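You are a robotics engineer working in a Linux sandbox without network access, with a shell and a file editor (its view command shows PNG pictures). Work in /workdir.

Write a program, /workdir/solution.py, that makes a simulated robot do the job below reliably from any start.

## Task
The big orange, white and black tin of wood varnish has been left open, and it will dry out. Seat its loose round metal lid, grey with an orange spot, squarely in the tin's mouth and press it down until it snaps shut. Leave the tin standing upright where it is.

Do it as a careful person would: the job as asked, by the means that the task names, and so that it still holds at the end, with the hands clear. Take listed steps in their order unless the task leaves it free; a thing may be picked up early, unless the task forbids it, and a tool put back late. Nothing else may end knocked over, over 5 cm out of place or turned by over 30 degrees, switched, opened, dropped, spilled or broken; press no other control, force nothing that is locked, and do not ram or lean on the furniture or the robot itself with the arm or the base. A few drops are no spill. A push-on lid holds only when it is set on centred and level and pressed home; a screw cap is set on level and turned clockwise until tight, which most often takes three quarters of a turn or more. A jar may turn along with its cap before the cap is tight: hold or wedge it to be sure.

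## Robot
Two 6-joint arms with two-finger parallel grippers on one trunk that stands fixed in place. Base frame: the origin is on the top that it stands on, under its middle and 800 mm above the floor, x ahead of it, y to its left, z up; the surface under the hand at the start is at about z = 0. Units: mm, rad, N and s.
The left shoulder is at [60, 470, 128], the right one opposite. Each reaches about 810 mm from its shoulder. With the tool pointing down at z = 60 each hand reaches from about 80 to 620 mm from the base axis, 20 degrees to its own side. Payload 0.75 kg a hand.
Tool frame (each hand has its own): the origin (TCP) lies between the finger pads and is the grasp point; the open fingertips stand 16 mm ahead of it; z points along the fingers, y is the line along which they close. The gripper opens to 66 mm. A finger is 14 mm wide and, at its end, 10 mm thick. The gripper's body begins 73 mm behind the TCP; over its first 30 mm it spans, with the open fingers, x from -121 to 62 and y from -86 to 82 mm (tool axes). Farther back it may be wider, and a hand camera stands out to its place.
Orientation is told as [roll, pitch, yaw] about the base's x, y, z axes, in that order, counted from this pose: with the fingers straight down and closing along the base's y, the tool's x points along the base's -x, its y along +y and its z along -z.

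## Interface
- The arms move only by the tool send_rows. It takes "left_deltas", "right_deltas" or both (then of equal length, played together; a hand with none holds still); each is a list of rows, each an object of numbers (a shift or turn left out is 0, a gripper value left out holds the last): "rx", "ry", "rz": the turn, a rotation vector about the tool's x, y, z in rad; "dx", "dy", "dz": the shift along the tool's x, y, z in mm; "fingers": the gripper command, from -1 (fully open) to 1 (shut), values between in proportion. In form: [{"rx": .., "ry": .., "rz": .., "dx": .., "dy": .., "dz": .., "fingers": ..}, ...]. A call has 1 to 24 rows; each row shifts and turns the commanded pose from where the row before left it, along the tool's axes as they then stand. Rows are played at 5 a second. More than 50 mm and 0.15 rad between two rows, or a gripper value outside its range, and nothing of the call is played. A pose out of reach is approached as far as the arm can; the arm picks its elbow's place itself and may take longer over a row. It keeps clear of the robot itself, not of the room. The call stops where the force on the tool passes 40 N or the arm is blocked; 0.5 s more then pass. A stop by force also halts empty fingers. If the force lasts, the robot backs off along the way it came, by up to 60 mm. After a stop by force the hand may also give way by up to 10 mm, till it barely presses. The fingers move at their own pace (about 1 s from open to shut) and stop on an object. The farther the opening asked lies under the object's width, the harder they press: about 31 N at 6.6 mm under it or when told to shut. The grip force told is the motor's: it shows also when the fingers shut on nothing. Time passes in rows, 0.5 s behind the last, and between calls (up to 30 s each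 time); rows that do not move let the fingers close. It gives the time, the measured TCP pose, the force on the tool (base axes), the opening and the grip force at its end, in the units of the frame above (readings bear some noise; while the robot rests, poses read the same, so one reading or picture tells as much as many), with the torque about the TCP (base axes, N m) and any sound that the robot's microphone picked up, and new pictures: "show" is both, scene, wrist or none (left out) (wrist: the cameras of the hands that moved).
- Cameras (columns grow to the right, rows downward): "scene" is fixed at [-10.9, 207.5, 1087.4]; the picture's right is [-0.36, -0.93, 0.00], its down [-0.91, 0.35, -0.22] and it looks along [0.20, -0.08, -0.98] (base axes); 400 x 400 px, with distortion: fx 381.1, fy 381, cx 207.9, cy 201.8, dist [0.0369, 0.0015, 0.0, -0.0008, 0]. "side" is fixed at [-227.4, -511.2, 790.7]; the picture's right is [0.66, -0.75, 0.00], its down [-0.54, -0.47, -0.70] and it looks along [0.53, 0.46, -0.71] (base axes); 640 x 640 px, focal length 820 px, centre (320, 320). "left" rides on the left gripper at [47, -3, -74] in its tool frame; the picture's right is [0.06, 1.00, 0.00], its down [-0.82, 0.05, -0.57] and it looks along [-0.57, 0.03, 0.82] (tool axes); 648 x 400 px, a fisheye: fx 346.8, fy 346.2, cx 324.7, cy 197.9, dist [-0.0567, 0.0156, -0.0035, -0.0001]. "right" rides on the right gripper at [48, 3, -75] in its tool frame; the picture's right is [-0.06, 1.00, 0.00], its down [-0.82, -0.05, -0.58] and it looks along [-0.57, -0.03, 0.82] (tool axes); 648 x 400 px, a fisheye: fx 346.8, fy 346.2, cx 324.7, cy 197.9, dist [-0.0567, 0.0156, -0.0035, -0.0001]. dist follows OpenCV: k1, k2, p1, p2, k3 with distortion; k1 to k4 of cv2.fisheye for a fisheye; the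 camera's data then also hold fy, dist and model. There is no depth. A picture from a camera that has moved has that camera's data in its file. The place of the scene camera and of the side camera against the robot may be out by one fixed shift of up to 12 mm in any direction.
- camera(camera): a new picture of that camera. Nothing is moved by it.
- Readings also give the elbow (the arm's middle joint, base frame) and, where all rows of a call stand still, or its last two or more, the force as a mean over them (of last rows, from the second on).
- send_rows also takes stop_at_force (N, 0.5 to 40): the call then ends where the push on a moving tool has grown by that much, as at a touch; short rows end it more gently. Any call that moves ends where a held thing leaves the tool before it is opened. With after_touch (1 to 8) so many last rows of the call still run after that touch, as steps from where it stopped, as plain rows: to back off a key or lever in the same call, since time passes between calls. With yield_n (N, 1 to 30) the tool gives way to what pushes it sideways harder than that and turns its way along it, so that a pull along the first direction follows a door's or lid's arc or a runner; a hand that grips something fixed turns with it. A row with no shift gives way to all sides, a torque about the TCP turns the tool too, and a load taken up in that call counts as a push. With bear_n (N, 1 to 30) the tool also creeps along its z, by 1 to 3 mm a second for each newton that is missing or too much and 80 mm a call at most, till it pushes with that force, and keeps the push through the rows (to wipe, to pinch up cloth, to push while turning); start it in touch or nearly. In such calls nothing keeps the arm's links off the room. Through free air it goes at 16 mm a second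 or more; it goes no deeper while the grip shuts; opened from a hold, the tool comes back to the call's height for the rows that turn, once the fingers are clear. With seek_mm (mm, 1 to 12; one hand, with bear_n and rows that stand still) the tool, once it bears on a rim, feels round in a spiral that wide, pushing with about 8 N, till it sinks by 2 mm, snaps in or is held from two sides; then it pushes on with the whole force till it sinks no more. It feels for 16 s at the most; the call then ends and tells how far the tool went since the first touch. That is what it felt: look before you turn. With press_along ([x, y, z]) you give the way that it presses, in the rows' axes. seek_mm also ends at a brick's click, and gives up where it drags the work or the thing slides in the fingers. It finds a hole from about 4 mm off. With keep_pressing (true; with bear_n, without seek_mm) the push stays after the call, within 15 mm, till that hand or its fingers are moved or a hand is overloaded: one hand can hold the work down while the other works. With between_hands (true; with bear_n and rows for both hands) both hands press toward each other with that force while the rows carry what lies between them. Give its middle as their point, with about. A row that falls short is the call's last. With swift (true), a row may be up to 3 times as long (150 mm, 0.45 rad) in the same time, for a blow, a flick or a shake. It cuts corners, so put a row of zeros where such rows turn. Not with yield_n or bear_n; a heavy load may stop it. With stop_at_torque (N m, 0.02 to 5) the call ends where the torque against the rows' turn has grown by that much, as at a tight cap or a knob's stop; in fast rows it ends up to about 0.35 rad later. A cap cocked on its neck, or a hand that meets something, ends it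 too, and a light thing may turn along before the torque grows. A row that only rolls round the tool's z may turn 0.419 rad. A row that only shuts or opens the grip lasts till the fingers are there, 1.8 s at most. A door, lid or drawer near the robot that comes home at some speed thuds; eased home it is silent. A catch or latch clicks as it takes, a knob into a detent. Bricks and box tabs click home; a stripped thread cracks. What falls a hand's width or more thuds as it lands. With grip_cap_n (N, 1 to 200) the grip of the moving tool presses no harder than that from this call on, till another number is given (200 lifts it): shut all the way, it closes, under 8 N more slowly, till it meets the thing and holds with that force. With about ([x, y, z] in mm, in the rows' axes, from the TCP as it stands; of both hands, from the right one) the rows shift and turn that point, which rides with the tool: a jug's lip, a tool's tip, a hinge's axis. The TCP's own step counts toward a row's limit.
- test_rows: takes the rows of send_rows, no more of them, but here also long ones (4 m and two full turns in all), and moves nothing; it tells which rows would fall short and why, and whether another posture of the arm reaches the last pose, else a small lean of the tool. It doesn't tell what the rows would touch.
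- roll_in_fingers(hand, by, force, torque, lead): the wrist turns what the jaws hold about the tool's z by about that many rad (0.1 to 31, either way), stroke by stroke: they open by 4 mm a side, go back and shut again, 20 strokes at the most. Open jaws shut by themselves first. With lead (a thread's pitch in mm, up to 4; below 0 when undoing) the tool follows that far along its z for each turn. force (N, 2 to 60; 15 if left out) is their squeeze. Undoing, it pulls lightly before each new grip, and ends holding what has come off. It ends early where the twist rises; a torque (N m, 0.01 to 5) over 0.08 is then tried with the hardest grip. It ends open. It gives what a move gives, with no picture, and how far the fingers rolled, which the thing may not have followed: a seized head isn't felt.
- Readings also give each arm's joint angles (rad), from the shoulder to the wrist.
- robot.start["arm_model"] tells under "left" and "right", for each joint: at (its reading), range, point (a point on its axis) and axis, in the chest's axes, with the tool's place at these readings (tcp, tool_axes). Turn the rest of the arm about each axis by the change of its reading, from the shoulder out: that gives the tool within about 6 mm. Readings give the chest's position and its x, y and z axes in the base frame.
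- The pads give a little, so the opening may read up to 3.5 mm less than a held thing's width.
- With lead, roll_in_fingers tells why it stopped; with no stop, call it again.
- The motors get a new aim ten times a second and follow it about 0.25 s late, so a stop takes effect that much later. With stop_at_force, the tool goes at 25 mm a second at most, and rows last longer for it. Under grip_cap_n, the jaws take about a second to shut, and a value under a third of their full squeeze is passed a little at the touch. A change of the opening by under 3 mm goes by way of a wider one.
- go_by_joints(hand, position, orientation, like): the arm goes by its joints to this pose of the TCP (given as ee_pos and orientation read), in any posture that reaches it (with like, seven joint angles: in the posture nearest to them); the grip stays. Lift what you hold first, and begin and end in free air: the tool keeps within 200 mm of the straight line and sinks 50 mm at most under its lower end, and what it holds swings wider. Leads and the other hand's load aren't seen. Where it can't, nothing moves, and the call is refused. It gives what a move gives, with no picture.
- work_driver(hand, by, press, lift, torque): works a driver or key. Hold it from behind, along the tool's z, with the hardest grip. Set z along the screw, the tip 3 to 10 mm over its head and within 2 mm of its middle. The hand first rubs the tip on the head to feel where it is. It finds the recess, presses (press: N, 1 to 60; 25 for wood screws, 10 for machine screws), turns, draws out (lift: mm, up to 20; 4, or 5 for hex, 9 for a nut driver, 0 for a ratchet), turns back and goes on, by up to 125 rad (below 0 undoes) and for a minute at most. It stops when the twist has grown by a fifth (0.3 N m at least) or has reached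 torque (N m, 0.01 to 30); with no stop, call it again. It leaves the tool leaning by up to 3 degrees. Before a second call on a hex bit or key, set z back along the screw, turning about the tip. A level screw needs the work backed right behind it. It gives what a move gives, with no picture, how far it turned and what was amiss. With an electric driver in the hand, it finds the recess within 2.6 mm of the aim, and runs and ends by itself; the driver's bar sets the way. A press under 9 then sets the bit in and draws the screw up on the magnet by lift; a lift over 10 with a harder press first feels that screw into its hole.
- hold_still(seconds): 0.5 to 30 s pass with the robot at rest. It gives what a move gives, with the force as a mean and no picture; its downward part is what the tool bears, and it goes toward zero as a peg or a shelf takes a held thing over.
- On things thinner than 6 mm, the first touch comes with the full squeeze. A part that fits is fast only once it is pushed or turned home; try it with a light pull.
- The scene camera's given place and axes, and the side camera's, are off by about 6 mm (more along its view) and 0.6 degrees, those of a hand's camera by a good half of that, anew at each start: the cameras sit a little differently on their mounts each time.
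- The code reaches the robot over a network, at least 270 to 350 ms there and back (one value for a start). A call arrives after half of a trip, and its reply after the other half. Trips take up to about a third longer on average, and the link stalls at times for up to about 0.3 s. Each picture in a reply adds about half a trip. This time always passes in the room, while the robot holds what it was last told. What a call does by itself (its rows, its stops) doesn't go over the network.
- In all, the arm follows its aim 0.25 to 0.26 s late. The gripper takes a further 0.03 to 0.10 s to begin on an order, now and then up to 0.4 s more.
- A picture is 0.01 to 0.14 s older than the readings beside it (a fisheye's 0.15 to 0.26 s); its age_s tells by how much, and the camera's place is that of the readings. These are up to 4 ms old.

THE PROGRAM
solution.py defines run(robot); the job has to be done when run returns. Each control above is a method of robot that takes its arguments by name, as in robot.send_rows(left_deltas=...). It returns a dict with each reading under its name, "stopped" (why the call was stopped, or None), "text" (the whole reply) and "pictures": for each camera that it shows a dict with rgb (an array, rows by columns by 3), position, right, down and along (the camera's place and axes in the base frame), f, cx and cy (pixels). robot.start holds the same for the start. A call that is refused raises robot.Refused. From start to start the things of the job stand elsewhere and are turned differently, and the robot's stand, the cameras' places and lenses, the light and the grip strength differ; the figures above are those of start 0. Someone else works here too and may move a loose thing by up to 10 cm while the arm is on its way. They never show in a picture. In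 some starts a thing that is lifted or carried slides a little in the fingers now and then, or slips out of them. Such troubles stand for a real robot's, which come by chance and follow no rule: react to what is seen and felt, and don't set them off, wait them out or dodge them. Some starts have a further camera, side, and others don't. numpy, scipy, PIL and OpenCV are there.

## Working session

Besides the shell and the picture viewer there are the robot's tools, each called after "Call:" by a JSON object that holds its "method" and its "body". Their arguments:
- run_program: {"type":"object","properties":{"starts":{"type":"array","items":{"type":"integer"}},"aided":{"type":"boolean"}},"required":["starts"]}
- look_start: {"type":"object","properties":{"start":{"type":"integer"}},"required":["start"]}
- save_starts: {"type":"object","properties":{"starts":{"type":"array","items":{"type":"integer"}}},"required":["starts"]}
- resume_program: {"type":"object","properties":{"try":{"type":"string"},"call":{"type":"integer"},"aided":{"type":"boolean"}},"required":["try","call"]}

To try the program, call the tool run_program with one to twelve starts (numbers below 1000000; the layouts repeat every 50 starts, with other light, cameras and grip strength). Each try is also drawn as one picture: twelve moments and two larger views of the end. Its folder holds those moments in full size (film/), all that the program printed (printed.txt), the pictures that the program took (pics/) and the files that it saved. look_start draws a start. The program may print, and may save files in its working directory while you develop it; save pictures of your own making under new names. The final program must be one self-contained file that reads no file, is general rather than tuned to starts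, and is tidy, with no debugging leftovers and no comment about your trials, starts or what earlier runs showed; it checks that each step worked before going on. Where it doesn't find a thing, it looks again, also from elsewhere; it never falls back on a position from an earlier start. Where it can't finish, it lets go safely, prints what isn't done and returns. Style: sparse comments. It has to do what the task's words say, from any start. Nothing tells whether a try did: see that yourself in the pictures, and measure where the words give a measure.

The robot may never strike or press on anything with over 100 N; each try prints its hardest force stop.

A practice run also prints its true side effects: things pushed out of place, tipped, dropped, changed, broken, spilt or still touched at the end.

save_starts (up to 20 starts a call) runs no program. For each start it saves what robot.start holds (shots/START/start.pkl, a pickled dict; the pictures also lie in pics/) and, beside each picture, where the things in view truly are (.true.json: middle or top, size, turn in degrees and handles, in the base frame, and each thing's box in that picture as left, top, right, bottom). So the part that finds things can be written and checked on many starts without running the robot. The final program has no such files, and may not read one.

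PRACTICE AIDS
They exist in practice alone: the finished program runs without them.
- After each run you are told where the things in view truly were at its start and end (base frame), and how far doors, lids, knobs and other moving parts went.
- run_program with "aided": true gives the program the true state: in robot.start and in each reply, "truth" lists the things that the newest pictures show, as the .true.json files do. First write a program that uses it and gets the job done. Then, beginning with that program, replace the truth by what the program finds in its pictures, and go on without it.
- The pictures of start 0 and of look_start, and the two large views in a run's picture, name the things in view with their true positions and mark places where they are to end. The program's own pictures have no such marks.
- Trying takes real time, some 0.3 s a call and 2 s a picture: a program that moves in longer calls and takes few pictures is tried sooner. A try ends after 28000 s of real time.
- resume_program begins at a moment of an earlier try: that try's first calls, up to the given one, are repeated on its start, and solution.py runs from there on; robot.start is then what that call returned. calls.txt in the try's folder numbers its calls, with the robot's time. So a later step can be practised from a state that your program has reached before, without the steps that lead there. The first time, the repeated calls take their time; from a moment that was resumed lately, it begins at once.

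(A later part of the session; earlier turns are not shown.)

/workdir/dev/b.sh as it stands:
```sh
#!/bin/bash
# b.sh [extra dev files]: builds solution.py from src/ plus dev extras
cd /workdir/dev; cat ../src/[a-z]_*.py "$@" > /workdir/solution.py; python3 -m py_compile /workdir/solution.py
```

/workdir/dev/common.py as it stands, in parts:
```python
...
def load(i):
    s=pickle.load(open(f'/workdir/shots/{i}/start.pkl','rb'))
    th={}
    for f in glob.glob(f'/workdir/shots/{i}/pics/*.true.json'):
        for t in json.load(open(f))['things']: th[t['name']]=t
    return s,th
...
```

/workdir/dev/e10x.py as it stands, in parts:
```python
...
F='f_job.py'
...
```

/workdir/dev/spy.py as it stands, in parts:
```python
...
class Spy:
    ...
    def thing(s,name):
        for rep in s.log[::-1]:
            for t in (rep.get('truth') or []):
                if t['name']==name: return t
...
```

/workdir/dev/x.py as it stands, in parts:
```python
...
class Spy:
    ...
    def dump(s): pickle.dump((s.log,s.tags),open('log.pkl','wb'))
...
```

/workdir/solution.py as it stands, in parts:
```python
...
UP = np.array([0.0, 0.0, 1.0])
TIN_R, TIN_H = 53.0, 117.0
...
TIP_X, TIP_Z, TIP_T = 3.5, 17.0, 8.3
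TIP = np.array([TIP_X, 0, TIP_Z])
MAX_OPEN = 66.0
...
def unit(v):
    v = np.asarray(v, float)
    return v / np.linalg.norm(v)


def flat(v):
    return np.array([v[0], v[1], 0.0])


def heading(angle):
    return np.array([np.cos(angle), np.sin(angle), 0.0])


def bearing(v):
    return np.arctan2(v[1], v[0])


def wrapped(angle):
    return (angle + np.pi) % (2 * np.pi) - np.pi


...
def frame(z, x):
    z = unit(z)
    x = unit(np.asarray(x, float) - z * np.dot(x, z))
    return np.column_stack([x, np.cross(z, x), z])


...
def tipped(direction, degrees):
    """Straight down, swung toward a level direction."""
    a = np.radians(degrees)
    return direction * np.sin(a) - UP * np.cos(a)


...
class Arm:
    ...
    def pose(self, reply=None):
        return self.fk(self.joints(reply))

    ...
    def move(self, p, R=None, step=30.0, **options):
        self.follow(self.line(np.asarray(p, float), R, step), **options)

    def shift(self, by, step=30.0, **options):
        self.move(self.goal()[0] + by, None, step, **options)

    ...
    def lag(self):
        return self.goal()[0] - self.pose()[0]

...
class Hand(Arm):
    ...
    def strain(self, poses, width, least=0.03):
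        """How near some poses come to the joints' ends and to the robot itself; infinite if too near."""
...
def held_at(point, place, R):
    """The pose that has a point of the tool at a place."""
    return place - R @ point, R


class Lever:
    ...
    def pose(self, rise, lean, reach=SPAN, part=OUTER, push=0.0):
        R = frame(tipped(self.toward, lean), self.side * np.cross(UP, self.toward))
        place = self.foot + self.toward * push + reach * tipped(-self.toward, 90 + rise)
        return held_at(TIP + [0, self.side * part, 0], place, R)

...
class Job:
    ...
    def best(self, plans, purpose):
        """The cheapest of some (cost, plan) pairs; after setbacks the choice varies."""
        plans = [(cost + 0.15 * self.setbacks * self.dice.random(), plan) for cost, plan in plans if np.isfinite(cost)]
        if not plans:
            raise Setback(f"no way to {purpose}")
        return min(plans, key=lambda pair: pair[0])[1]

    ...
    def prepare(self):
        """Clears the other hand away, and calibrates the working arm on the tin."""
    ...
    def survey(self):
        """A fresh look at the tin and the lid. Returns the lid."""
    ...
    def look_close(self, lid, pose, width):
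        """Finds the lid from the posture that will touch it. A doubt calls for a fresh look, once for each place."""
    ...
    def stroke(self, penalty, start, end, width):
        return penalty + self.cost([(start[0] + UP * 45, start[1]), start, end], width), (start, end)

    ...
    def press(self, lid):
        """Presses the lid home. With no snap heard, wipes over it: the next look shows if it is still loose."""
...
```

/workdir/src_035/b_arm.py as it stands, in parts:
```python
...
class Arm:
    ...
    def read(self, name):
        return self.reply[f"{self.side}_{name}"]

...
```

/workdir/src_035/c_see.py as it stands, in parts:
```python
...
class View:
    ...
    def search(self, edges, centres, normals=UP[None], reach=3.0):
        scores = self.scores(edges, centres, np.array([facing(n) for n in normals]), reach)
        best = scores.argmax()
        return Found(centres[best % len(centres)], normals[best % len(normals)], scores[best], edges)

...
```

```bash
cd /workdir; cat dev/xa.py; for s in 306 308 322 344 349 356 358 372; do echo == $s; cut -c1-170 runs/037_start$s/printed.txt | head -14; done
```

```text
LEAN=[12]
def squarings(self, jut):
    meet, clear = np.sqrt(TIN_R ** 2 - (MAX_OPEN / 2) ** 2), np.hypot(*jut[:2]) + 14
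    for swerve, (flip, lead, extra) in itertools.product((0, -0.3, 0.3, -0.6, 0.6), ((1, -2.0, 0), (-1, 9.0, 9))):
        out = heading(bearing(jut) + swerve)
        p, R = held_at([lead, 0, TIP_Z], self.tin + out * meet - UP * 11, frame(tipped(-out, LEAN[0]+extra), flip * out))
        start, end = p + (out - UP / 6) * clear, p - (out - UP / 6) * 4
        yield self.stroke(4 * abs(swerve) + PREF[0] * (flip < 0), (start, R), (end, R), MAX_OPEN)
PREF=[0.7]
Job.squarings=squarings
def do(self):
    rng=np.random.default_rng(int(abs(self.robot.start['right_ee_pos'][0])*10+self.robot.start['right_ft_force'][0]*10+50))
    self.prepare(); arm=self.arm; b=self.robot
    def tru():
        T,L=b.thing('wood varnish tin'),b.thing('lid'); return np.subtract(L['centre'],T['centre'])[:2]
    lid=self.survey()
    for k in range(4):
        if apart(lid.centre,self.tin)<7:
            way=min((heading(a)*18 for a in np.arange(12)*np.pi/6),key=self.awkward)
            self.land(lid,*self.upright(self.tin-way/2+UP*FACE_Z),-3)
            arm.shift(way,step=5,touching=True); arm.shift(UP*35,step=6)
            lid=self.survey()
            if 'snap' in arm.heard: print('X dragsnap',tru()); break
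        LEAN[0]=rng.choice([6,10,14,18]) if k<3 else rng.choice([22,26,30,34]); PREF[0]=rng.choice([0.7,0.7,-1])
        jut=flat(lid.centre-self.tin); t0=self.tin
        if self.awkward(jut)>=6: print('X awkward'); self.centre(lid); lid=self.survey(); continue
        start,end=self.best(self.squarings(jut),'x'); u=unit(flat(start[0]-end[0]))
        self.push(lid,start,end,MAX_OPEN); lid=self.survey(); d=lid.centre-self.tin
        print('X lean %d flip %+d jut %.0f res %.1f %.1f tin %.0f %s'%(LEAN[0],np.sign(start[1][:,0]@u),np.linalg.norm(jut),d@u,d@np.cross(UP,u),apart(t0,self.tin),arm.heard),tru())
        if 'snap' in arm.heard: break
    before=tru(); was=arm.heard; arm.heard=''
    self.press(lid); lid=self.survey(); print('X press',was,before,'>',arm.heard,tru())
Job.do=do
== 306
X lean 10 flip +1 jut 49 res 2.0 0.4 tin 7  [ 3. -2.]
X lean 6 flip +1 jut 14 res 1.2 0.4 tin 7 snap [2. 0.]
X press snap [2. 0.] >  [2. 0.]
pres
== 308
X lean 18 flip +1 jut 51 res 4.1 -0.7 tin 9  [ 1. -5.]
X lean 14 flip -1 jut 14 res 5.9 -0.9 tin 4  [ 6. -3.]
X lean 6 flip +1 jut 19 res 0.3 -0.5 tin 5  [ 1. -2.]
X lean 34 flip +1 jut 12 res 9.2 0.9 tin 9  [9. 0.]
X press  [9. 0.] >  [28.  2.]
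pres
== 322
X lean 18 flip +1 jut 29 res 5.6 0.3 tin 12  [4. 3.]
X lean 6 flip -1 jut 13 res 4.6 0.8 tin 2  [3. 2.]
X lean 14 flip +1 jut 13 res 3.1 0.3 tin 10  [3. 0.]
X dragsnap [5. 1.]
X press snap [5. 1.] >  [5. 0.]
pres
== 344
X lean 18 flip -1 jut 8 res 7.6 0.1 tin 2  [ 2. -8.]
X lean 18 flip -1 jut 8 res 7.1 0.5 tin 2  [ 2. -7.]
X lean 10 flip +1 jut 7 res 1.9 0.5 tin 9  [ 1. -2.]
X dragsnap [ 2. -2.]
X press snap [ 2. -2.] >  [ 2. -2.]
pres
== 349
Traceback (most recent call last):
  File "solution.py", line 1256, in g
    r=f(self,*a,**k); return r
  File "solution.py", line 903, in look_close
    self.arm.travel(*pose, width=width, wait=2, show="wrist")
    ~~~~~~~~~~~~~~~^^^^^^^^^^^^^^^^^^^^^^^^^^^^^^^^^^^^^^^^^^
  File "solution.py", line 623, in travel
    self.follow(self.sweep(*above) + self.line(p, R, 12, above), width, **options)
    ~~~~~~~~~~~^^^^^^^^^^^^^^^^^^^^^^^^^^^^^^^^^^^^^^^^^^^^^^^^^^^^^^^^^^^^^^^^^^^
  File "solution.py", line 217, in follow
    raise Setback(f"the arm was stopped: {self.reply['stopped'] or 'out of reach'}")
<run_path>.Setback: the arm was stopped: out of reach
Traceback (most recent call last):
  File "solution.py", line 1256, in g
== 356
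X lean 14 flip -1 jut 50 res 6.3 0.6 tin 1  [ 6. -3.]
X lean 18 flip +1 jut 9 res 3.6 0.9 tin 9  [ 4. -1.]
X lean 18 flip +1 jut 15 res 3.6 0.3 tin 8  [4. 0.]
X lean 22 flip -1 jut 17 res 9.1 -0.2 tin 3  [9. 0.]
X press  [9. 0.] >  [23.  3.]
pres
== 358
X lean 10 flip -1 jut 51 res 6.7 -0.8 tin 4  [ 2. -6.]
X lean 14 flip +1 jut 20 res 3.7 -0.1 tin 8  [ 2. -3.]
X dragsnap [ 2. -3.]
X press snap [ 2. -3.] >  [ 2. -3.]
pres
== 372
X lean 18 flip -1 jut 28 res 8.8 0.7 tin 6  [7. 4.]
X lean 6 flip -1 jut 9 res 1.4 -0.9 tin 2  [3. 3.]
X lean 18 flip +1 jut 17 res 3.9 0.5 tin 8  [ 5. -1.]
X lean 26 flip +1 jut 14 res 6.2 -0.8 tin 9  [ 7. -1.]
X press  [ 7. -1.] >  [22.  2.]
pres
```

```bash
cd /workdir/dev; cat > q1.py <<'E'
import pickle,glob,sys,numpy as np
for f in sorted(glob.glob('../runs/037*/log.pkl')+glob.glob('../runs/038*/log.pkl')):
    log,tags=pickle.load(open(f,'rb'))
    k=[i for i,r in enumerate(log) if r.get('heard') and 'snap' in str(r['heard'])]
    if not k: continue
    k=k[0]
    def th(i,n):
        for t in log[i].get('truth') or []:
            if t['name']==n: return t
    pre=[i for i in range(k) if th(i,'lid') and log[i].get('pictures')][-1]
    post=[i for i in range(k,len(log)) if th(i,'lid') and log[i].get('pictures')]
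    print(f[8:20],k,[t[0] for t in tags if t[1]<=k<=t[2]])
    for i in [pre]+post[:1]:
        L,T=th(i,'lid'),th(i,'wood varnish tin')
        print('  ',i,{a:b for a,b in L.items() if a not in('name','box','boxes')}, T and T['centre'])
    print('   F',[np.round(log[i]['right_ft_force'],0).tolist() for i in range(k-3,k+2)])
E
python3 q1.py | cut -c1-330
```

```text
037_start306 31 []
   27 {'centre': [168.0, -74.0, 119.0], 'size': [105.0, 105.0, 4.0], 'yaw': 175.0, 'tilt': 0, 'foot_top_z': [117.0, 121.0]} [154.0, -73.0, 59.0]
   34 {'centre': [149.0, -75.0, 119.0], 'size': [105.0, 105.0, 4.0], 'yaw': 174.0, 'tilt': 0, 'foot_top_z': [117.0, 121.0]} [147.0, -75.0, 59.0]
   F [[0.0, 2.0, 5.0], [0.0, 3.0, 6.0], [10.0, 16.0, 0.0], [10.0, 16.0, -1.0], [-6.0, -13.0, -4.0]]
037_start322 64 []
   58 {'centre': [160.0, -180.0, 119.0], 'size': [105.0, 105.0, 4.0], 'yaw': 175.0, 'tilt': 0, 'foot_top_z': [117.0, 121.0]} [157.0, -180.0, 59.0]
   66 {'centre': [162.0, -179.0, 119.0], 'size': [105.0, 105.0, 4.0], 'yaw': 175.0, 'tilt': 0, 'foot_top_z': [117.0, 121.0]} [157.0, -180.0, 59.0]
   F [[1.0, -1.0, 6.0], [1.0, -1.0, 9.0], [1.0, 3.0, 18.0], [-7.0, -11.0, -1.0], [2.0, 3.0, -8.0]]
037_start344 43 []
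   36 {'centre': [198.0, -138.0, 119.0], 'size': [105.0, 105.0, 4.0], 'yaw': 180.0, 'tilt': 0, 'foot_top_z': [117.0, 121.0]} [197.0, -136.0, 59.0]
   45 {'centre': [199.0, -138.0, 119.0], 'size': [105.0, 105.0, 4.0], 'yaw': -180.0, 'tilt': 0, 'foot_top_z': [117.0, 121.0]} [197.0, -136.0, 59.0]
   F [[2.0, 3.0, 7.0], [0.0, 4.0, 12.0], [3.0, 6.0, 18.0], [3.0, 14.0, 4.0], [0.0, -1.0, -9.0]]
037_start358 43 []
   38 {'centre': [180.0, -53.0, 119.0], 'size': [105.0, 105.0, 4.0], 'yaw': -180.0, 'tilt': 0, 'foot_top_z': [117.0, 121.0]} [178.0, -50.0, 59.0]
   45 {'centre': [180.0, -53.0, 119.0], 'size': [105.0, 105.0, 4.0], 'yaw': -180.0, 'tilt': 0, 'foot_top_z': [117.0, 121.0]} [178.0, -50.0, 59.0]
   F [[1.0, 4.0, 6.0], [1.0, 4.0, 7.0], [3.0, 8.0, 14.0], [-7.0, -16.0, -2.0], [-0.0, -1.0, -9.0]]
038_start408 89 ['press']
   78 {'centre': [183.0, -53.0, 119.0], 'size': [105.0, 105.0, 4.0], 'yaw': 178.0, 'tilt': 0, 'foot_top_z': [117.0, 121.0]} [181.0, -51.0, 59.0]
   93 {'centre': [181.0, -51.0, 119.0], 'size': [105.0, 105.0, 4.0], 'yaw': 178.0, 'tilt': 0, 'foot_top_z': [118.0, 121.0]} [181.0, -51.0, 59.0]
   F [[2.0, 8.0, 20.0], [2.0, 7.0, 23.0], [1.0, 7.0, 24.0], [2.0, 9.0, 26.0], [0.0, 7.0, 26.0]]
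038_start422 80 ['press']
   75 {'centre': [175.0, -168.0, 119.0], 'size': [105.0, 105.0, 4.0], 'yaw': -177.0, 'tilt': 0, 'foot_top_z': [117.0, 121.0]} [175.0, -168.0, 59.0]
   88 {'centre': [175.0, -168.0, 119.0], 'size': [105.0, 105.0, 4.0], 'yaw': -177.0, 'tilt': 0, 'foot_top_z': [118.0, 121.0]} [175.0, -168.0, 59.0]
   F [[-1.0, -0.0, 6.0], [-0.0, 0.0, 6.0], [-0.0, 1.0, 6.0], [2.0, 2.0, 18.0], [2.0, 3.0, 21.0]]
038_start444 87 ['press']
   75 {'centre': [200.0, -147.0, 119.0], 'size': [105.0, 105.0, 4.0], 'yaw': -170.0, 'tilt': 0, 'foot_top_z': [117.0, 121.0]} [199.0, -144.0, 59.0]
   92 {'centre': [206.0, -143.0, 119.0], 'size': [105.0, 105.0, 4.0], 'yaw': -168.0, 'tilt': 0, 'foot_top_z': [118.0, 121.0]} [206.0, -143.0, 59.0]
   F [[1.0, 3.0, 25.0], [0.0, 2.0, 28.0], [0.0, 1.0, 28.0], [-14.0, -14.0, 10.0], [-15.0, -14.0, 12.0]]
038_start456 88 ['press']
   78 {'centre': [157.0, -70.0, 119.0], 'size': [105.0, 105.0, 4.0], 'yaw': 165.0, 'tilt': 0, 'foot_top_z': [117.0, 121.0]} [157.0, -67.0, 59.0]
   93 {'centre': [157.0, -66.0, 119.0], 'size': [105.0, 105.0, 4.0], 'yaw': 165.0, 'tilt': 0, 'foot_top_z': [118.0, 121.0]} [157.0, -66.0, 59.0]
   F [[1.0, 6.0, 16.0], [1.0, 5.0, 18.0], [0.0, 8.0, 20.0], [-1.0, 6.0, 21.0], [-0.0, 8.0, 22.0]]
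```

```bash
cd /workdir/dev; cat > q2.py <<'E'
import pickle,glob,sys,numpy as np
np.set_printoptions(precision=1,suppress=True,linewidth=200)
out=[]
for f in sorted(glob.glob('../runs/0[23]*/log.pkl')):
    if int(f[8:11])<27: continue
    try: log,tags=pickle.load(open(f,'rb'))
    except Exception as e: continue
    done=False
    for t in tags:
        if t[0]!='centre' : continue
        if any('snap' in str(log[i].get('heard')) for i in range(t[1])): continue
        ks=[i for i in range(t[1],t[2]+1) if 'snap' in str(log[i].get('heard'))]
        e=t[2]
        side='right' if np.linalg.norm(np.subtract(log[e]['right_ee_pos'],log[e-3]['right_ee_pos']))>np.linalg.norm(np.subtract(log[e]['left_ee_pos'],log[e-3]['left_ee_pos'])) else 'left'
        if log[e][side+'_opening']<50: continue
        P=np.array([log[i][side+'_ee_pos'] for i in range(e-3,e+1)]); F=np.array([log[i][side+'_ft_force'] for i in range(e-3,e+1)])
        out.append((f[8:].split('/')[0],ks[0]-e if ks else None,np.diff(P[:,2]),np.linalg.norm(np.diff(P[:,:2],axis=0),axis=1),F[:,2],np.linalg.norm(F[:,:2],axis=1)))
pickle.dump(out,open('q2.pkl','wb'))
print(len(out))
for o in out:
    if o[1] is not None: print(o[0],o[1],'dz',o[2],'dxy',o[3],'Fz',o[4],'Fxy',o[5])
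E
python3 q2.py
```

```text
110
027_start101 -1 dz [-41.7   3.7  -1.9] dxy [ 2.7 44.1 11.3] Fz [ 7.2  5.6 -2.2 -3.8] Fxy [ 1.8  1.8  9.3 11.7]
027_start106 -2 dz [-0.9  0.  -1.2] dxy [63.   0.1  9. ] Fz [ 5.4 -3.2 -1.7  0.9] Fxy [ 2.2 15.4 13.9 14.7]
027_start110 -1 dz [-44.6  -1.   -2.2] dxy [ 1.5 52.3 10. ] Fz [ 2.5  5.9 -1.6  1.4] Fxy [16.3  2.6 20.  17.2]
029_start111 -2 dz [ 0.1 -0.1 -1.2] dxy [43.1  1.6 15.2] Fz [ 7.1 -2.8 -2.1  1.7] Fxy [ 2.9 18.1 16.7 16.2]
029_start134 -2 dz [ 1.7 -0.9 -0.5] dxy [52.1  2.  15.8] Fz [ 7.  -2.2 -1.7  1.2] Fxy [ 1.7 17.3 16.8 16.4]
029_start138 -2 dz [ 1.1 -0.1  1.6] dxy [43.1  1.  15.2] Fz [ 6.8 -1.3 -0.7 -0.2] Fxy [ 1.7 12.4 10.4 11.6]
029_start140 -2 dz [-0.3  0.2  3.4] dxy [33.4  1.2 16.4] Fz [ 7.2 -2.1 -2.3 -0.7] Fxy [ 2.2 14.7 14.  12.6]
030_start146 -2 dz [-0.2 -0.1  0.7] dxy [53.9  1.3 16. ] Fz [ 7.1 -2.8 -1.8 -1.1] Fxy [ 0.8 12.2 11.8 11.3]
030_start148 -2 dz [-2.  -0.2 -0.1] dxy [46.7  4.1 15.9] Fz [ 6.7 -3.  -3.3  1.2] Fxy [ 3.1 21.  21.6 19.4]
030_start154 -2 dz [-1.   0.1  1.2] dxy [39.7  0.4 17.6] Fz [ 6.9 -0.1 -1.2 -0.5] Fxy [ 1.7 12.5 10.5 13.8]
030_start161 -2 dz [1.  0.2 1.4] dxy [56.5  2.  15.5] Fz [ 6.1 -2.5 -3.3  1.3] Fxy [ 2.4 17.3 17.8 16.4]
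031_start72 -1 dz [ 7.2  0.5 -2.1] dxy [46.5  1.1 16.5] Fz [ 5.9 -0.5  0.5 -2.9] Fxy [ 0.8 18.5 18.9 13.3]
031_start87 -1 dz [ 4.8  0.8 -2.2] dxy [39.1  3.2 12.3] Fz [ 6.6 -3.6 -3.6  0.9] Fxy [ 3.  18.3 18.6 18.3]
032_start1302 -2 dz [ 9.1  0.  -1.6] dxy [47.6  0.3 16.7] Fz [ 6.3 -0.1 -1.8  0.9] Fxy [ 0.7 14.6 14.5 13.1]
032_start4757 -2 dz [ 7.4  0.5 -0.1] dxy [49.8  2.4 14.8] Fz [ 5.6 -3.2 -3.4  2.5] Fxy [ 1.3 13.4 13.7 12.9]
033_start11 -2 dz [ 9.1  0.4 -1.5] dxy [54.1  1.6 15.8] Fz [ 7.1 -3.3 -3.2  1.7] Fxy [ 2.9 18.5 17.5 15.7]
033_start12 -2 dz [ 9.3  0.7 -4.6] dxy [48.6  1.9 14.7] Fz [  6.4 -10.2  -8.8   6.1] Fxy [2.  3.8 3.7 2.1]
033_start46 -2 dz [11.4  0.8 -7.6] dxy [51.9  1.2 14. ] Fz [ 7.4 -6.4 -9.5  6.2] Fxy [1.  5.4 4.8 1.7]
039_start22222 -2 dz [ 7.5  0.4 -0.8] dxy [44.3  1.  15.3] Fz [ 6.1 -1.  -2.8 -3.1] Fxy [ 2.7 18.  17.6 14.2]
039_start22449 -1 dz [ 5.9  0.7 -2.4] dxy [33.1  2.1 14.1] Fz [ 6.6  1.6  2.2 -3.9] Fxy [ 5.2 21.1 21.3 17.9]
```

```bash
cd /workdir/dev; cat > q3.py <<'E'
import pickle,numpy as np
np.set_printoptions(precision=1,suppress=True,linewidth=200)
out=pickle.load(open('q2.pkl','rb'))
for nm,sel in (('Q',lambda o:o[1] is not None),('n',lambda o:o[1] is None)):
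    for lo,hi in ((27,30),(31,36),(39,39)):
        X=np.array([np.r_[o[2],o[3],o[4],o[5]] for o in out if sel(o) and lo<=int(o[0][:3])<=hi and o[3][0]>15 and o[3][1]<8])
        print(nm,lo,len(X),np.median(X,0))
E
python3 q3.py; cat ../src/e_hand.py
```

```text
Q 27 9 [-0.2 -0.1  0.7 46.7  1.3 15.8  6.9 -2.5 -1.8  0.9  2.2 15.4 14.  14.7]
Q 31 7 [ 9.1  0.5 -2.1 48.6  1.6 14.8  6.4 -3.3 -3.4  1.7  1.3 14.6 14.5 13.1]
Q 39 2 [ 6.7  0.6 -1.6 38.7  1.6 14.7  6.3  0.3 -0.3 -3.5  3.9 19.5 19.5 16. ]
n 27 23 [ 0.9  0.   0.5 48.8  2.2 15.6  6.5 -1.8 -1.4  0.2  1.8 15.5 14.7 14.4]
n 31 38 [ 8.2  0.4 -2.2 44.6  1.4 15.3  6.4 -3.  -2.3  1.1  2.1 15.4 16.  14.1]
n 39 13 [ 7.4  0.5 -0.6 43.1  2.5 14.   5.9 -1.4 -1.5  0.4  2.3 16.8 16.2 14.8]
class Hand(Arm):
    """An arm with its camera, which picks its own poses and ways around the tin."""

    CAMERA = np.array([48.0, 3.0, -75.0])
    SIGHT = frame([-np.sin(0.28), 0, np.cos(0.28)], [1, 0, 0])

    def __init__(self, robot, side):
        super().__init__(robot, side)
        self.mount = np.zeros(3)
        self.load = np.zeros((0, 3))

    def points(self, poses, width):
        shape = np.vstack([hand_points(width), self.load])
        return np.array([p + shape @ R.T for p, R in poses])

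    def strain(self, poses, width, least=0.03):
        """How near some poses come to the joints' ends and to the robot itself; infinite if too near."""
        joints = np.array([self.ik(p, R) for p, R in poses])
        margin = min(map(self.margin, joints))
        if margin < least or np.abs(np.diff(joints, axis=0)).max(initial=0) > 2:
            return np.inf
        x, y, z = self.points(poses, width).reshape(-1, 3).T
        post = np.hypot(x + POST_SLANT * np.maximum(z - 100, 0), y) - np.interp(z, (65, 110), (POST_R, 22))
        gap = min(post.min(), np.hypot(x - self.shoulder[0], y - self.shoulder[1]).min() - 80)
        return np.inf if gap < 15 else 5 * max(0, 0.4 - margin) + max(0, 50 - gap) / 25

    def lacking(self, pose):
        return max(0, SAFE_Z - self.points([pose], MAX_OPEN)[..., 2].min())

    def raised(self, p, R):
        return p + UP * self.lacking((p, R)), R

    def sweep(self, p, R):
        """The way to a pose by the joints, over the top of the things on the table."""
        goal, way = self.nearest(p, R), []
        for s in np.linspace(0, 1, int(np.linalg.norm(goal - self.aim) / 0.11) + 2)[1:]:
            q = self.aim + (goal - self.aim) * s
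            for _ in range(3):
                q[:3] += (self.ik(*self.raised(*self.fk(q))) - q)[:3] * 0.7
            way.append(self.fk(q))
        return way

    def travel(self, p, R, width=None, **options):
        if self.lacking(self.goal()) > 5:
            self.move(*self.raised(*self.goal()), step=20)
        above = self.raised(p, R)
        if not np.isfinite(self.strain(self.sweep(*above), self.width, -0.1)):
            self.follow(self.sweep(*self.rest()))
        self.follow(self.sweep(*above) + self.line(p, R, 12, above), width, **options)

    def rest(self):
        return self.shoulder + [250, -20 * np.sign(self.shoulder[1]), 180], frame(-UP, [-1, 0, 0])

    def aimed(self, target, direction, distance, roll):
        R = frame(direction, heading(roll)) @ self.SIGHT.T
        return target - direction * distance - R @ self.CAMERA, R

    def holds(self):
        return self.width == 0 and 1.2 < self.read("opening") < 9

    def view(self, reply=None):
        reply = reply or self.reply
        (p0, R0), (p, R) = self.told(reply), self.pose(reply)
        view = View(reply["pictures"][self.side], p - R @ R0.T @ p0 + R @ self.mount, R @ R0.T)
        half = reply[f"{self.side}_opening"] / 2
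        finger = [(x, half + y, TIP_Z - d)
                  for d in (0, 45) for x in (-2 - 0.17 * d, 9 + 0.33 * d) for y in (0, 2 + 0.55 * d)]
        for part in (np.array(finger), block((-20, 18), (half, half + 70), (-60, -42))):
            for side in (-1, 1):
                view = view.without(p + part * [1, side, 1] @ R.T, 4)
        return view

    def find_mount(self, replies):
        """Where the camera truly sits, from where it sees the fingertips."""
        shifts = []
        for reply in replies:
            p, R = self.told(reply)
            view = View(reply["pictures"][self.side], -R.T @ p, R.T)
            edges = finger_edges(reply[f"{self.side}_opening"])
            rough = view.search(edges, grid(np.zeros(3), 11, 1, np.arange(-10.5, 11, 1.5)), reach=0.8)
            tips = view.fit(edges, rough, 1e-4, reaches=(1.2, 0.8, 0.6, 0.6))
            if tips.score > 0.75:
                shifts.append(-tips.centre)
        if shifts:
            self.mount = np.median(shifts, 0)

    def find_offsets(self, replies, near, covered, lift, lean):
        """Fits the joints' offsets to several looks at the tin. Returns the tin's place, and their spread in mm."""
        marks = []
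        for reply in replies:
            view, (p, R) = self.view(reply), self.pose(reply)
            for k, found in enumerate(find_tin(view, near, 30 + lift, lift, lean, covered)):
                if found and found.score > 0.5:
                    ray = unit(found.centre - view.eye)
                    marks.append((k, self.joints(reply) - self.offset, (found.centre - p) @ R, found.normal @ R, ray))
        if len(marks) < 2:
            raise Setback("the hand's camera doesn't find the tin")

        def misses(x):
            out = []
            for k, q, centre, normal, ray in marks:
                p, R = self.fk(q + x[:6])
                miss = p + R @ centre - np.r_[x[6 + 2 * k:8 + 2 * k], TIN_H + k * FACE_Z]
                out += [(miss - ray * (miss @ ray) / 2) / 2, (R @ normal)[:2] / (0.06 if ray[2] < -0.92 else 0.02)]
            return np.concatenate(out)

        def errors(x):
            out, likely = misses(x), [0.02, 0.02, 0.02, 0.06, 0.04, 0.06]
            return np.r_[out / (1 + out ** 2 / 2) ** 0.25, x[:6] / likely, (x[6:8] - x[8:]) / 100]

        x = least_squares(errors, np.r_[self.offset, near[:2], near[:2]], x_scale="jac").x
        self.aim = self.aim + x[:6] - self.offset
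        self.offset = x[:6]
        spread = np.sort(2 * np.linalg.norm(misses(x).reshape(-1, 5)[:, :3], axis=1))
        return np.r_[x[6:8], TIN_H], spread[-1 - len(marks) // 4]
```

```bash
cd /workdir/dev; cat > q4.py <<'E'
import pickle,glob,sys,re,numpy as np
rows=[]
for f in sorted(glob.glob('../runs/03*/log.pkl')):
    try: log,tags=pickle.load(open(f,'rb'))
    except Exception as e: continue
    st=open(f.replace('log.pkl','stages.txt')).read().splitlines()
    for t in tags:
        if t[0]!='press' : continue
        if any('snap' in str(log[i].get('heard')) for i in range(t[1])): continue
        ks=[i for i in range(t[1],t[2]+1) if 'snap' in str(log[i].get('heard'))]
        e=t[2]
        side='right' if np.linalg.norm(np.subtract(log[e]['right_ee_pos'],log[e-1]['right_ee_pos']))>np.linalg.norm(np.subtract(log[e]['left_ee_pos'],log[e-1]['left_ee_pos'])) else 'left'
        off=None
        for l in st:
            w=l.split()
            if w and w[0]=='survey' and int(w[1])<t[1]:
                m=re.search(r'F \[\s*(\S+)\s+(\S+)\s+120',l)
                off=np.hypot(float(m[1]),float(m[2])) if m else None
        idx=[i for i in range(t[1]+1,e) if side+'_ft_force' in log[i]]
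        F=np.array([log[i][side+'_ft_force'][2] for i in idx]); base=np.median(F[1:4])
        s=' '.join('%.0f%s'%(x-base,'!'*(i in ks)) for i,x in zip(idx,F) if x-base>2 or i in ks)
        rows.append((off or 99,f[8:].split('/')[0].replace('start',''),s))
for r in sorted(rows)[::2]: print('%.1f'%r[0],r[1],r[2])
E
python3 q4.py
```

```text
0.1 030_181 8 11! 11 15 18 17
0.1 031_60 4 6 13 15 17! 19 19 20 16
0.2 032_10467 6 8 9! 12 11 13 15 14
0.2 036_20739 9 13! 16 22 21
0.4 032_8165 7 13! 16 18 17
0.4 031_79 7 12 12 13 13! 16 16 17 17 19 19
0.5 033_37 5 11 12 13! 13 16 16 17 19 18
0.5 033_4 8 15! 15 18 18
0.6 031_70 8 12! 14 16 21 20
0.6 030_159 8 12! 14 15 18 18 17
0.6 034_114 7 11 15! 16 20 19
0.6 030_145 5 7 8! 7 11 13 14 17 17
0.6 032_7012 12 11 11 12 16 23 24! 27 29 30 29
0.7 030_141 11 14! 13 18 20 20
0.7 033_10 4 12 12! 13 14 15 16 16 17 20 18
0.7 031_75 12 16! 18 16
0.8 030_187 6 7! 8 10 11 12 14 16 14
0.8 038_422 12! 15 16 16 21 21
0.9 034_129 5 10 10 12! 12 14 14 15 17 19 18
0.9 031_93 7 11 11! 12 13 15 16 17 19 18
0.9 034_120 8 15! 16 19 19
1.1 039_22942 8 12! 12 16 20 19
1.2 039_22833 3 9 11! 11 13 16 17 18 17
1.2 039_22505 12! 12 13 15 16 17 18 18 22 24 22
1.5 039_22108 2 10 11! 14 15 16 19 16
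1.6 039_22505 6 10 11 12 13 12 14 16 17 16
2.1 039_22006 2 10 13 14! 14 16 19 18
2.2 039_22449 8 8 12 13 15 16 19 17 4 4
2.3 038_449 3 11 10 14 15 16 16 18 19 19 4 4 4
2.6 038_456 2 4 10 14 12 14 16 17! 18 18
3.3 038_444 7 9 13 13 15 17 20 20 2! 4 3
9.1 037_356 6 9 11 13 15 15 17 18 20 19 5 5 4
99.0 031_95 4 11! 13 14 16 15 17 18 19
```

```bash
cd /workdir/dev; cat > q5.py <<'E'
import pickle,glob,sys,re,numpy as np
for f in sorted(glob.glob('../runs/*/log.pkl')):
    try: L=pickle.load(open(f,'rb'))
    except Exception as e: continue
    log=L[0] if isinstance(L,tuple) else L
    try: ks=[(i,r['heard']) for i,r in enumerate(log) if isinstance(r,dict) and 'snap' in str(r.get('heard'))]
    except Exception as e: continue
    if not ks: continue
    k=ks[0][0]
    F=[max(r.get('right_ft_force',[0,0,0])[2],r.get('left_ft_force',[0,0,0])[2]) for r in log[k:]]
    if len(ks)>1 or max(F)>31 or ks[0][1]!='snap':
        th=[t for r in log[k:] for t in (r.get('truth') or []) if t['name']=='lid']
        print(f[8:].split('/')[0],ks,'Fsnap %.0f max %.0f'%(F[0],max(F)),th[-1]['foot_top_z'] if th else '')
E
python3 q5.py; grep -h -i "snap" ../runs/0[0-2]*/printed.txt | sort | uniq -c | sort -rn | head -8 | cut -c1-200; python3 - <<'E'
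import pickle
log,t=pickle.load(open('/workdir/runs/039_start22222/log.pkl','rb'))
for r in log:
    if r.get('heard'): print(r['text'][:1500])
E
```

```text
020_start14 [(50, 'snap')] Fsnap 33 max 33 [118.0, 121.0]
020_start18 [(45, 'snap')] Fsnap -0 max 36 [117.0, 121.0]
020_start4 [(62, 'snap')] Fsnap 32 max 32 [118.0, 121.0]
021_start12 [(82, 'snap')] Fsnap 0 max 31 [117.0, 121.0]
021_start22 [(28, 'snap')] Fsnap 2 max 34 [117.0, 121.0]
021_start24 [(53, 'snap')] Fsnap 19 max 37 [118.0, 121.0]
021_start25 [(49, 'snap')] Fsnap 17 max 35 [118.0, 121.0]
034_start101 [(94, 'snap')] Fsnap 18 max 37 [118.0, 121.0]
      4 Setback: the lid didn't snap
      2 HEARD 45 snap
      1 touch [  29.  -106.3  139.3] [-1.3, 3.6, 18.2] [ 1.  0. 60.] [36.0, -111.0, 59.0] snap
      1 end [  47.3 -106.   166.9] [-1.6, 0.9, -9.1] [ 0.  0. 60.] [36.0, -111.0, 59.0] snap
      1 drag [  42.6 -105.2  140.4] [-4.8, 15.4, 6.5] [ 0.  0. 60.] [36.0, -111.0, 59.0] snap
      1 drag [  37.5 -105.2  140.1] [-4.5, 12.7, 3.8] [ 0.  0. 60.] [36.0, -111.0, 59.0] snap
      1 drag [  31.7 -105.6  139.7] [-3.7, 13.9, 6.0] [ 1.  0. 60.] [36.0, -111.0, 59.0] snap
      1 HEARD 62 snap
time_s: 50.0
left_ee_pos: [305.1, 449.1, 307.6]
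left_orientation: [0.002, 0.0, 0.0]
left_ft_force: [1.7, 0.2, 0.8]
left_torque: [-0.02, -0.03, 0.0]
left_opening: 65.8
left_finger_force: 0.1
left_joint angles: [0.086, -0.34, 0.0, 1.655, 0.0, 1.829, 0.086]
left_elbow: [16.6, 473.8, 430.7]
right_ee_pos: [212.0, -143.6, 122.3]
right_orientation: [0.003, 0.166, 0.586]
right_ft_force: [10.2, 14.8, -1.0]
right_torque: [-0.27, 0.23, 0.01]
right_opening: 66.1
right_finger_force: 0.0
right_joint angles: [1.089, 0.152, 0.0, 1.747, 0.086, 1.388, 0.48]
right_elbow: [106.4, -379.9, 414.2]
right joints allow a turn about the tool's z of: [2.443, -3.491]
chest position: [-0.0, 0.1, 128.0]
chest axes: [[1.0, 0.0, 0.0], [0.0, 1.0, 0.0], [0.0, 0.0, 1.0]]
heard: snap
```

```bash
cd /workdir
cat > dev/xc.py <<'E'


LEAN=[12]
def strokes(self, angles, clear):
    meet = np.sqrt(TIN_R ** 2 - (MAX_OPEN / 2) ** 2)
    for a, flip in itertools.product(angles, (1,-1)):
        out = heading(a)
        p, R = held_at([1-5*flip, 0, TIP_Z], self.tin + out * meet - UP * 10, frame(tipped(-out, LEAN[0]), flip * out))
        start, end = p + out * clear, p - out * 4
        c,plan=self.stroke(0.3 * (flip < 0), (start, R), (end, R), MAX_OPEN)
        yield a,c+self.arm.strain([held_at(TIP,self.tin-R[:,2]*110,R)],MAX_OPEN),plan
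def wipe(self, lid, start, end, slope):
    arm, (p, R), end = self.arm, start, end[0]
    fix = self.look_close(lid, held_at(TIP, lid.centre - R[:, 2] * 110, R), MAX_OPEN).centre - lid.centre
    arm.move(p + fix + UP * 45, R, step=20)
    arm.move(p + fix, step=10)
    self.nudged, self.hint = 60, None
    ahead = unit(end - p)
    arm.move(end + fix, step=3, wait=1, touching=True)
    arm.shift(ahead * np.clip(arm.lag() @ ahead, 0, 8), step=3, wait=1, touching=True)
    a=bool(arm.heard); p0=arm.pose()[0]
    arm.shift((UP + ahead*slope) * 21, step=3, touching=True)
    d=arm.pose()[0]-p0
    return '!'*a+('^' if arm.heard and not a else ''), d@ahead
def do(self):
    rng=np.random.default_rng(int(abs(self.robot.start['right_ee_pos'][0])*10+self.robot.start['right_ft_force'][0]*10+50))
    self.prepare(); arm=self.arm; b=self.robot
    def tru():
        T,L=b.thing('wood varnish tin'),b.thing('lid'); return np.subtract(L['centre'],T['centre'])[:2],L['foot_top_z'][0]
    lid=self.survey(); out=[]
    for k in range(7):
        jut=flat(lid.centre-self.tin); t0=self.tin; clear=np.linalg.norm(jut)+14
        if k%2==0:
            slope=rng.choice([0,.15])
            plans=[(c+4*abs(wrapped(a-bearing(jut))),p) for a,c,p in strokes(self,bearing(jut)+np.array([0,-.3,.3,-.6,.6,-.9,.9]),clear)]
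        else:
            slope=1.0
            S=list(strokes(self,np.arange(12)*np.pi/6,clear))
            plans=[(c+rng.random()+min(c2 for a2,c2,_ in S if abs(wrapped(a2-a-np.pi))<.1)+(heading(a)@(self.home-self.tin))/15,p) for a,c,p in S]
        try: start,end=self.best(plans,'x')
        except Setback: out.append('none'); continue
        u=unit(flat(start[0]-end[0]))
        mark,drift=wipe(self,lid,start,end,slope); lid=self.survey(); d=lid.centre-self.tin
        out.append('%s%s %.1f>%.1f,%.1f d%.0f%s'%({0:'V',.15:'S',1:'X'}[slope],'+-'[int(start[1][:,0]@u<0)],jut@u,d@u,d@np.cross(UP,u),drift,mark))
        if 'snap' in arm.heard: break
    before=tru(); was=arm.heard; arm.heard=''
    self.press(lid); lid=self.survey()
    print(' | '.join(out)); print('X press',was,before,'>',arm.heard,tru())
Job.do=do
E
dev/b.sh spy.py xc.py; tail -5 solution.py
```

```text
        if 'snap' in arm.heard: break
    before=tru(); was=arm.heard; arm.heard=''
    self.press(lid); lid=self.survey()
    print(' | '.join(out)); print('X press',was,before,'>',arm.heard,tru())
Job.do=do
```

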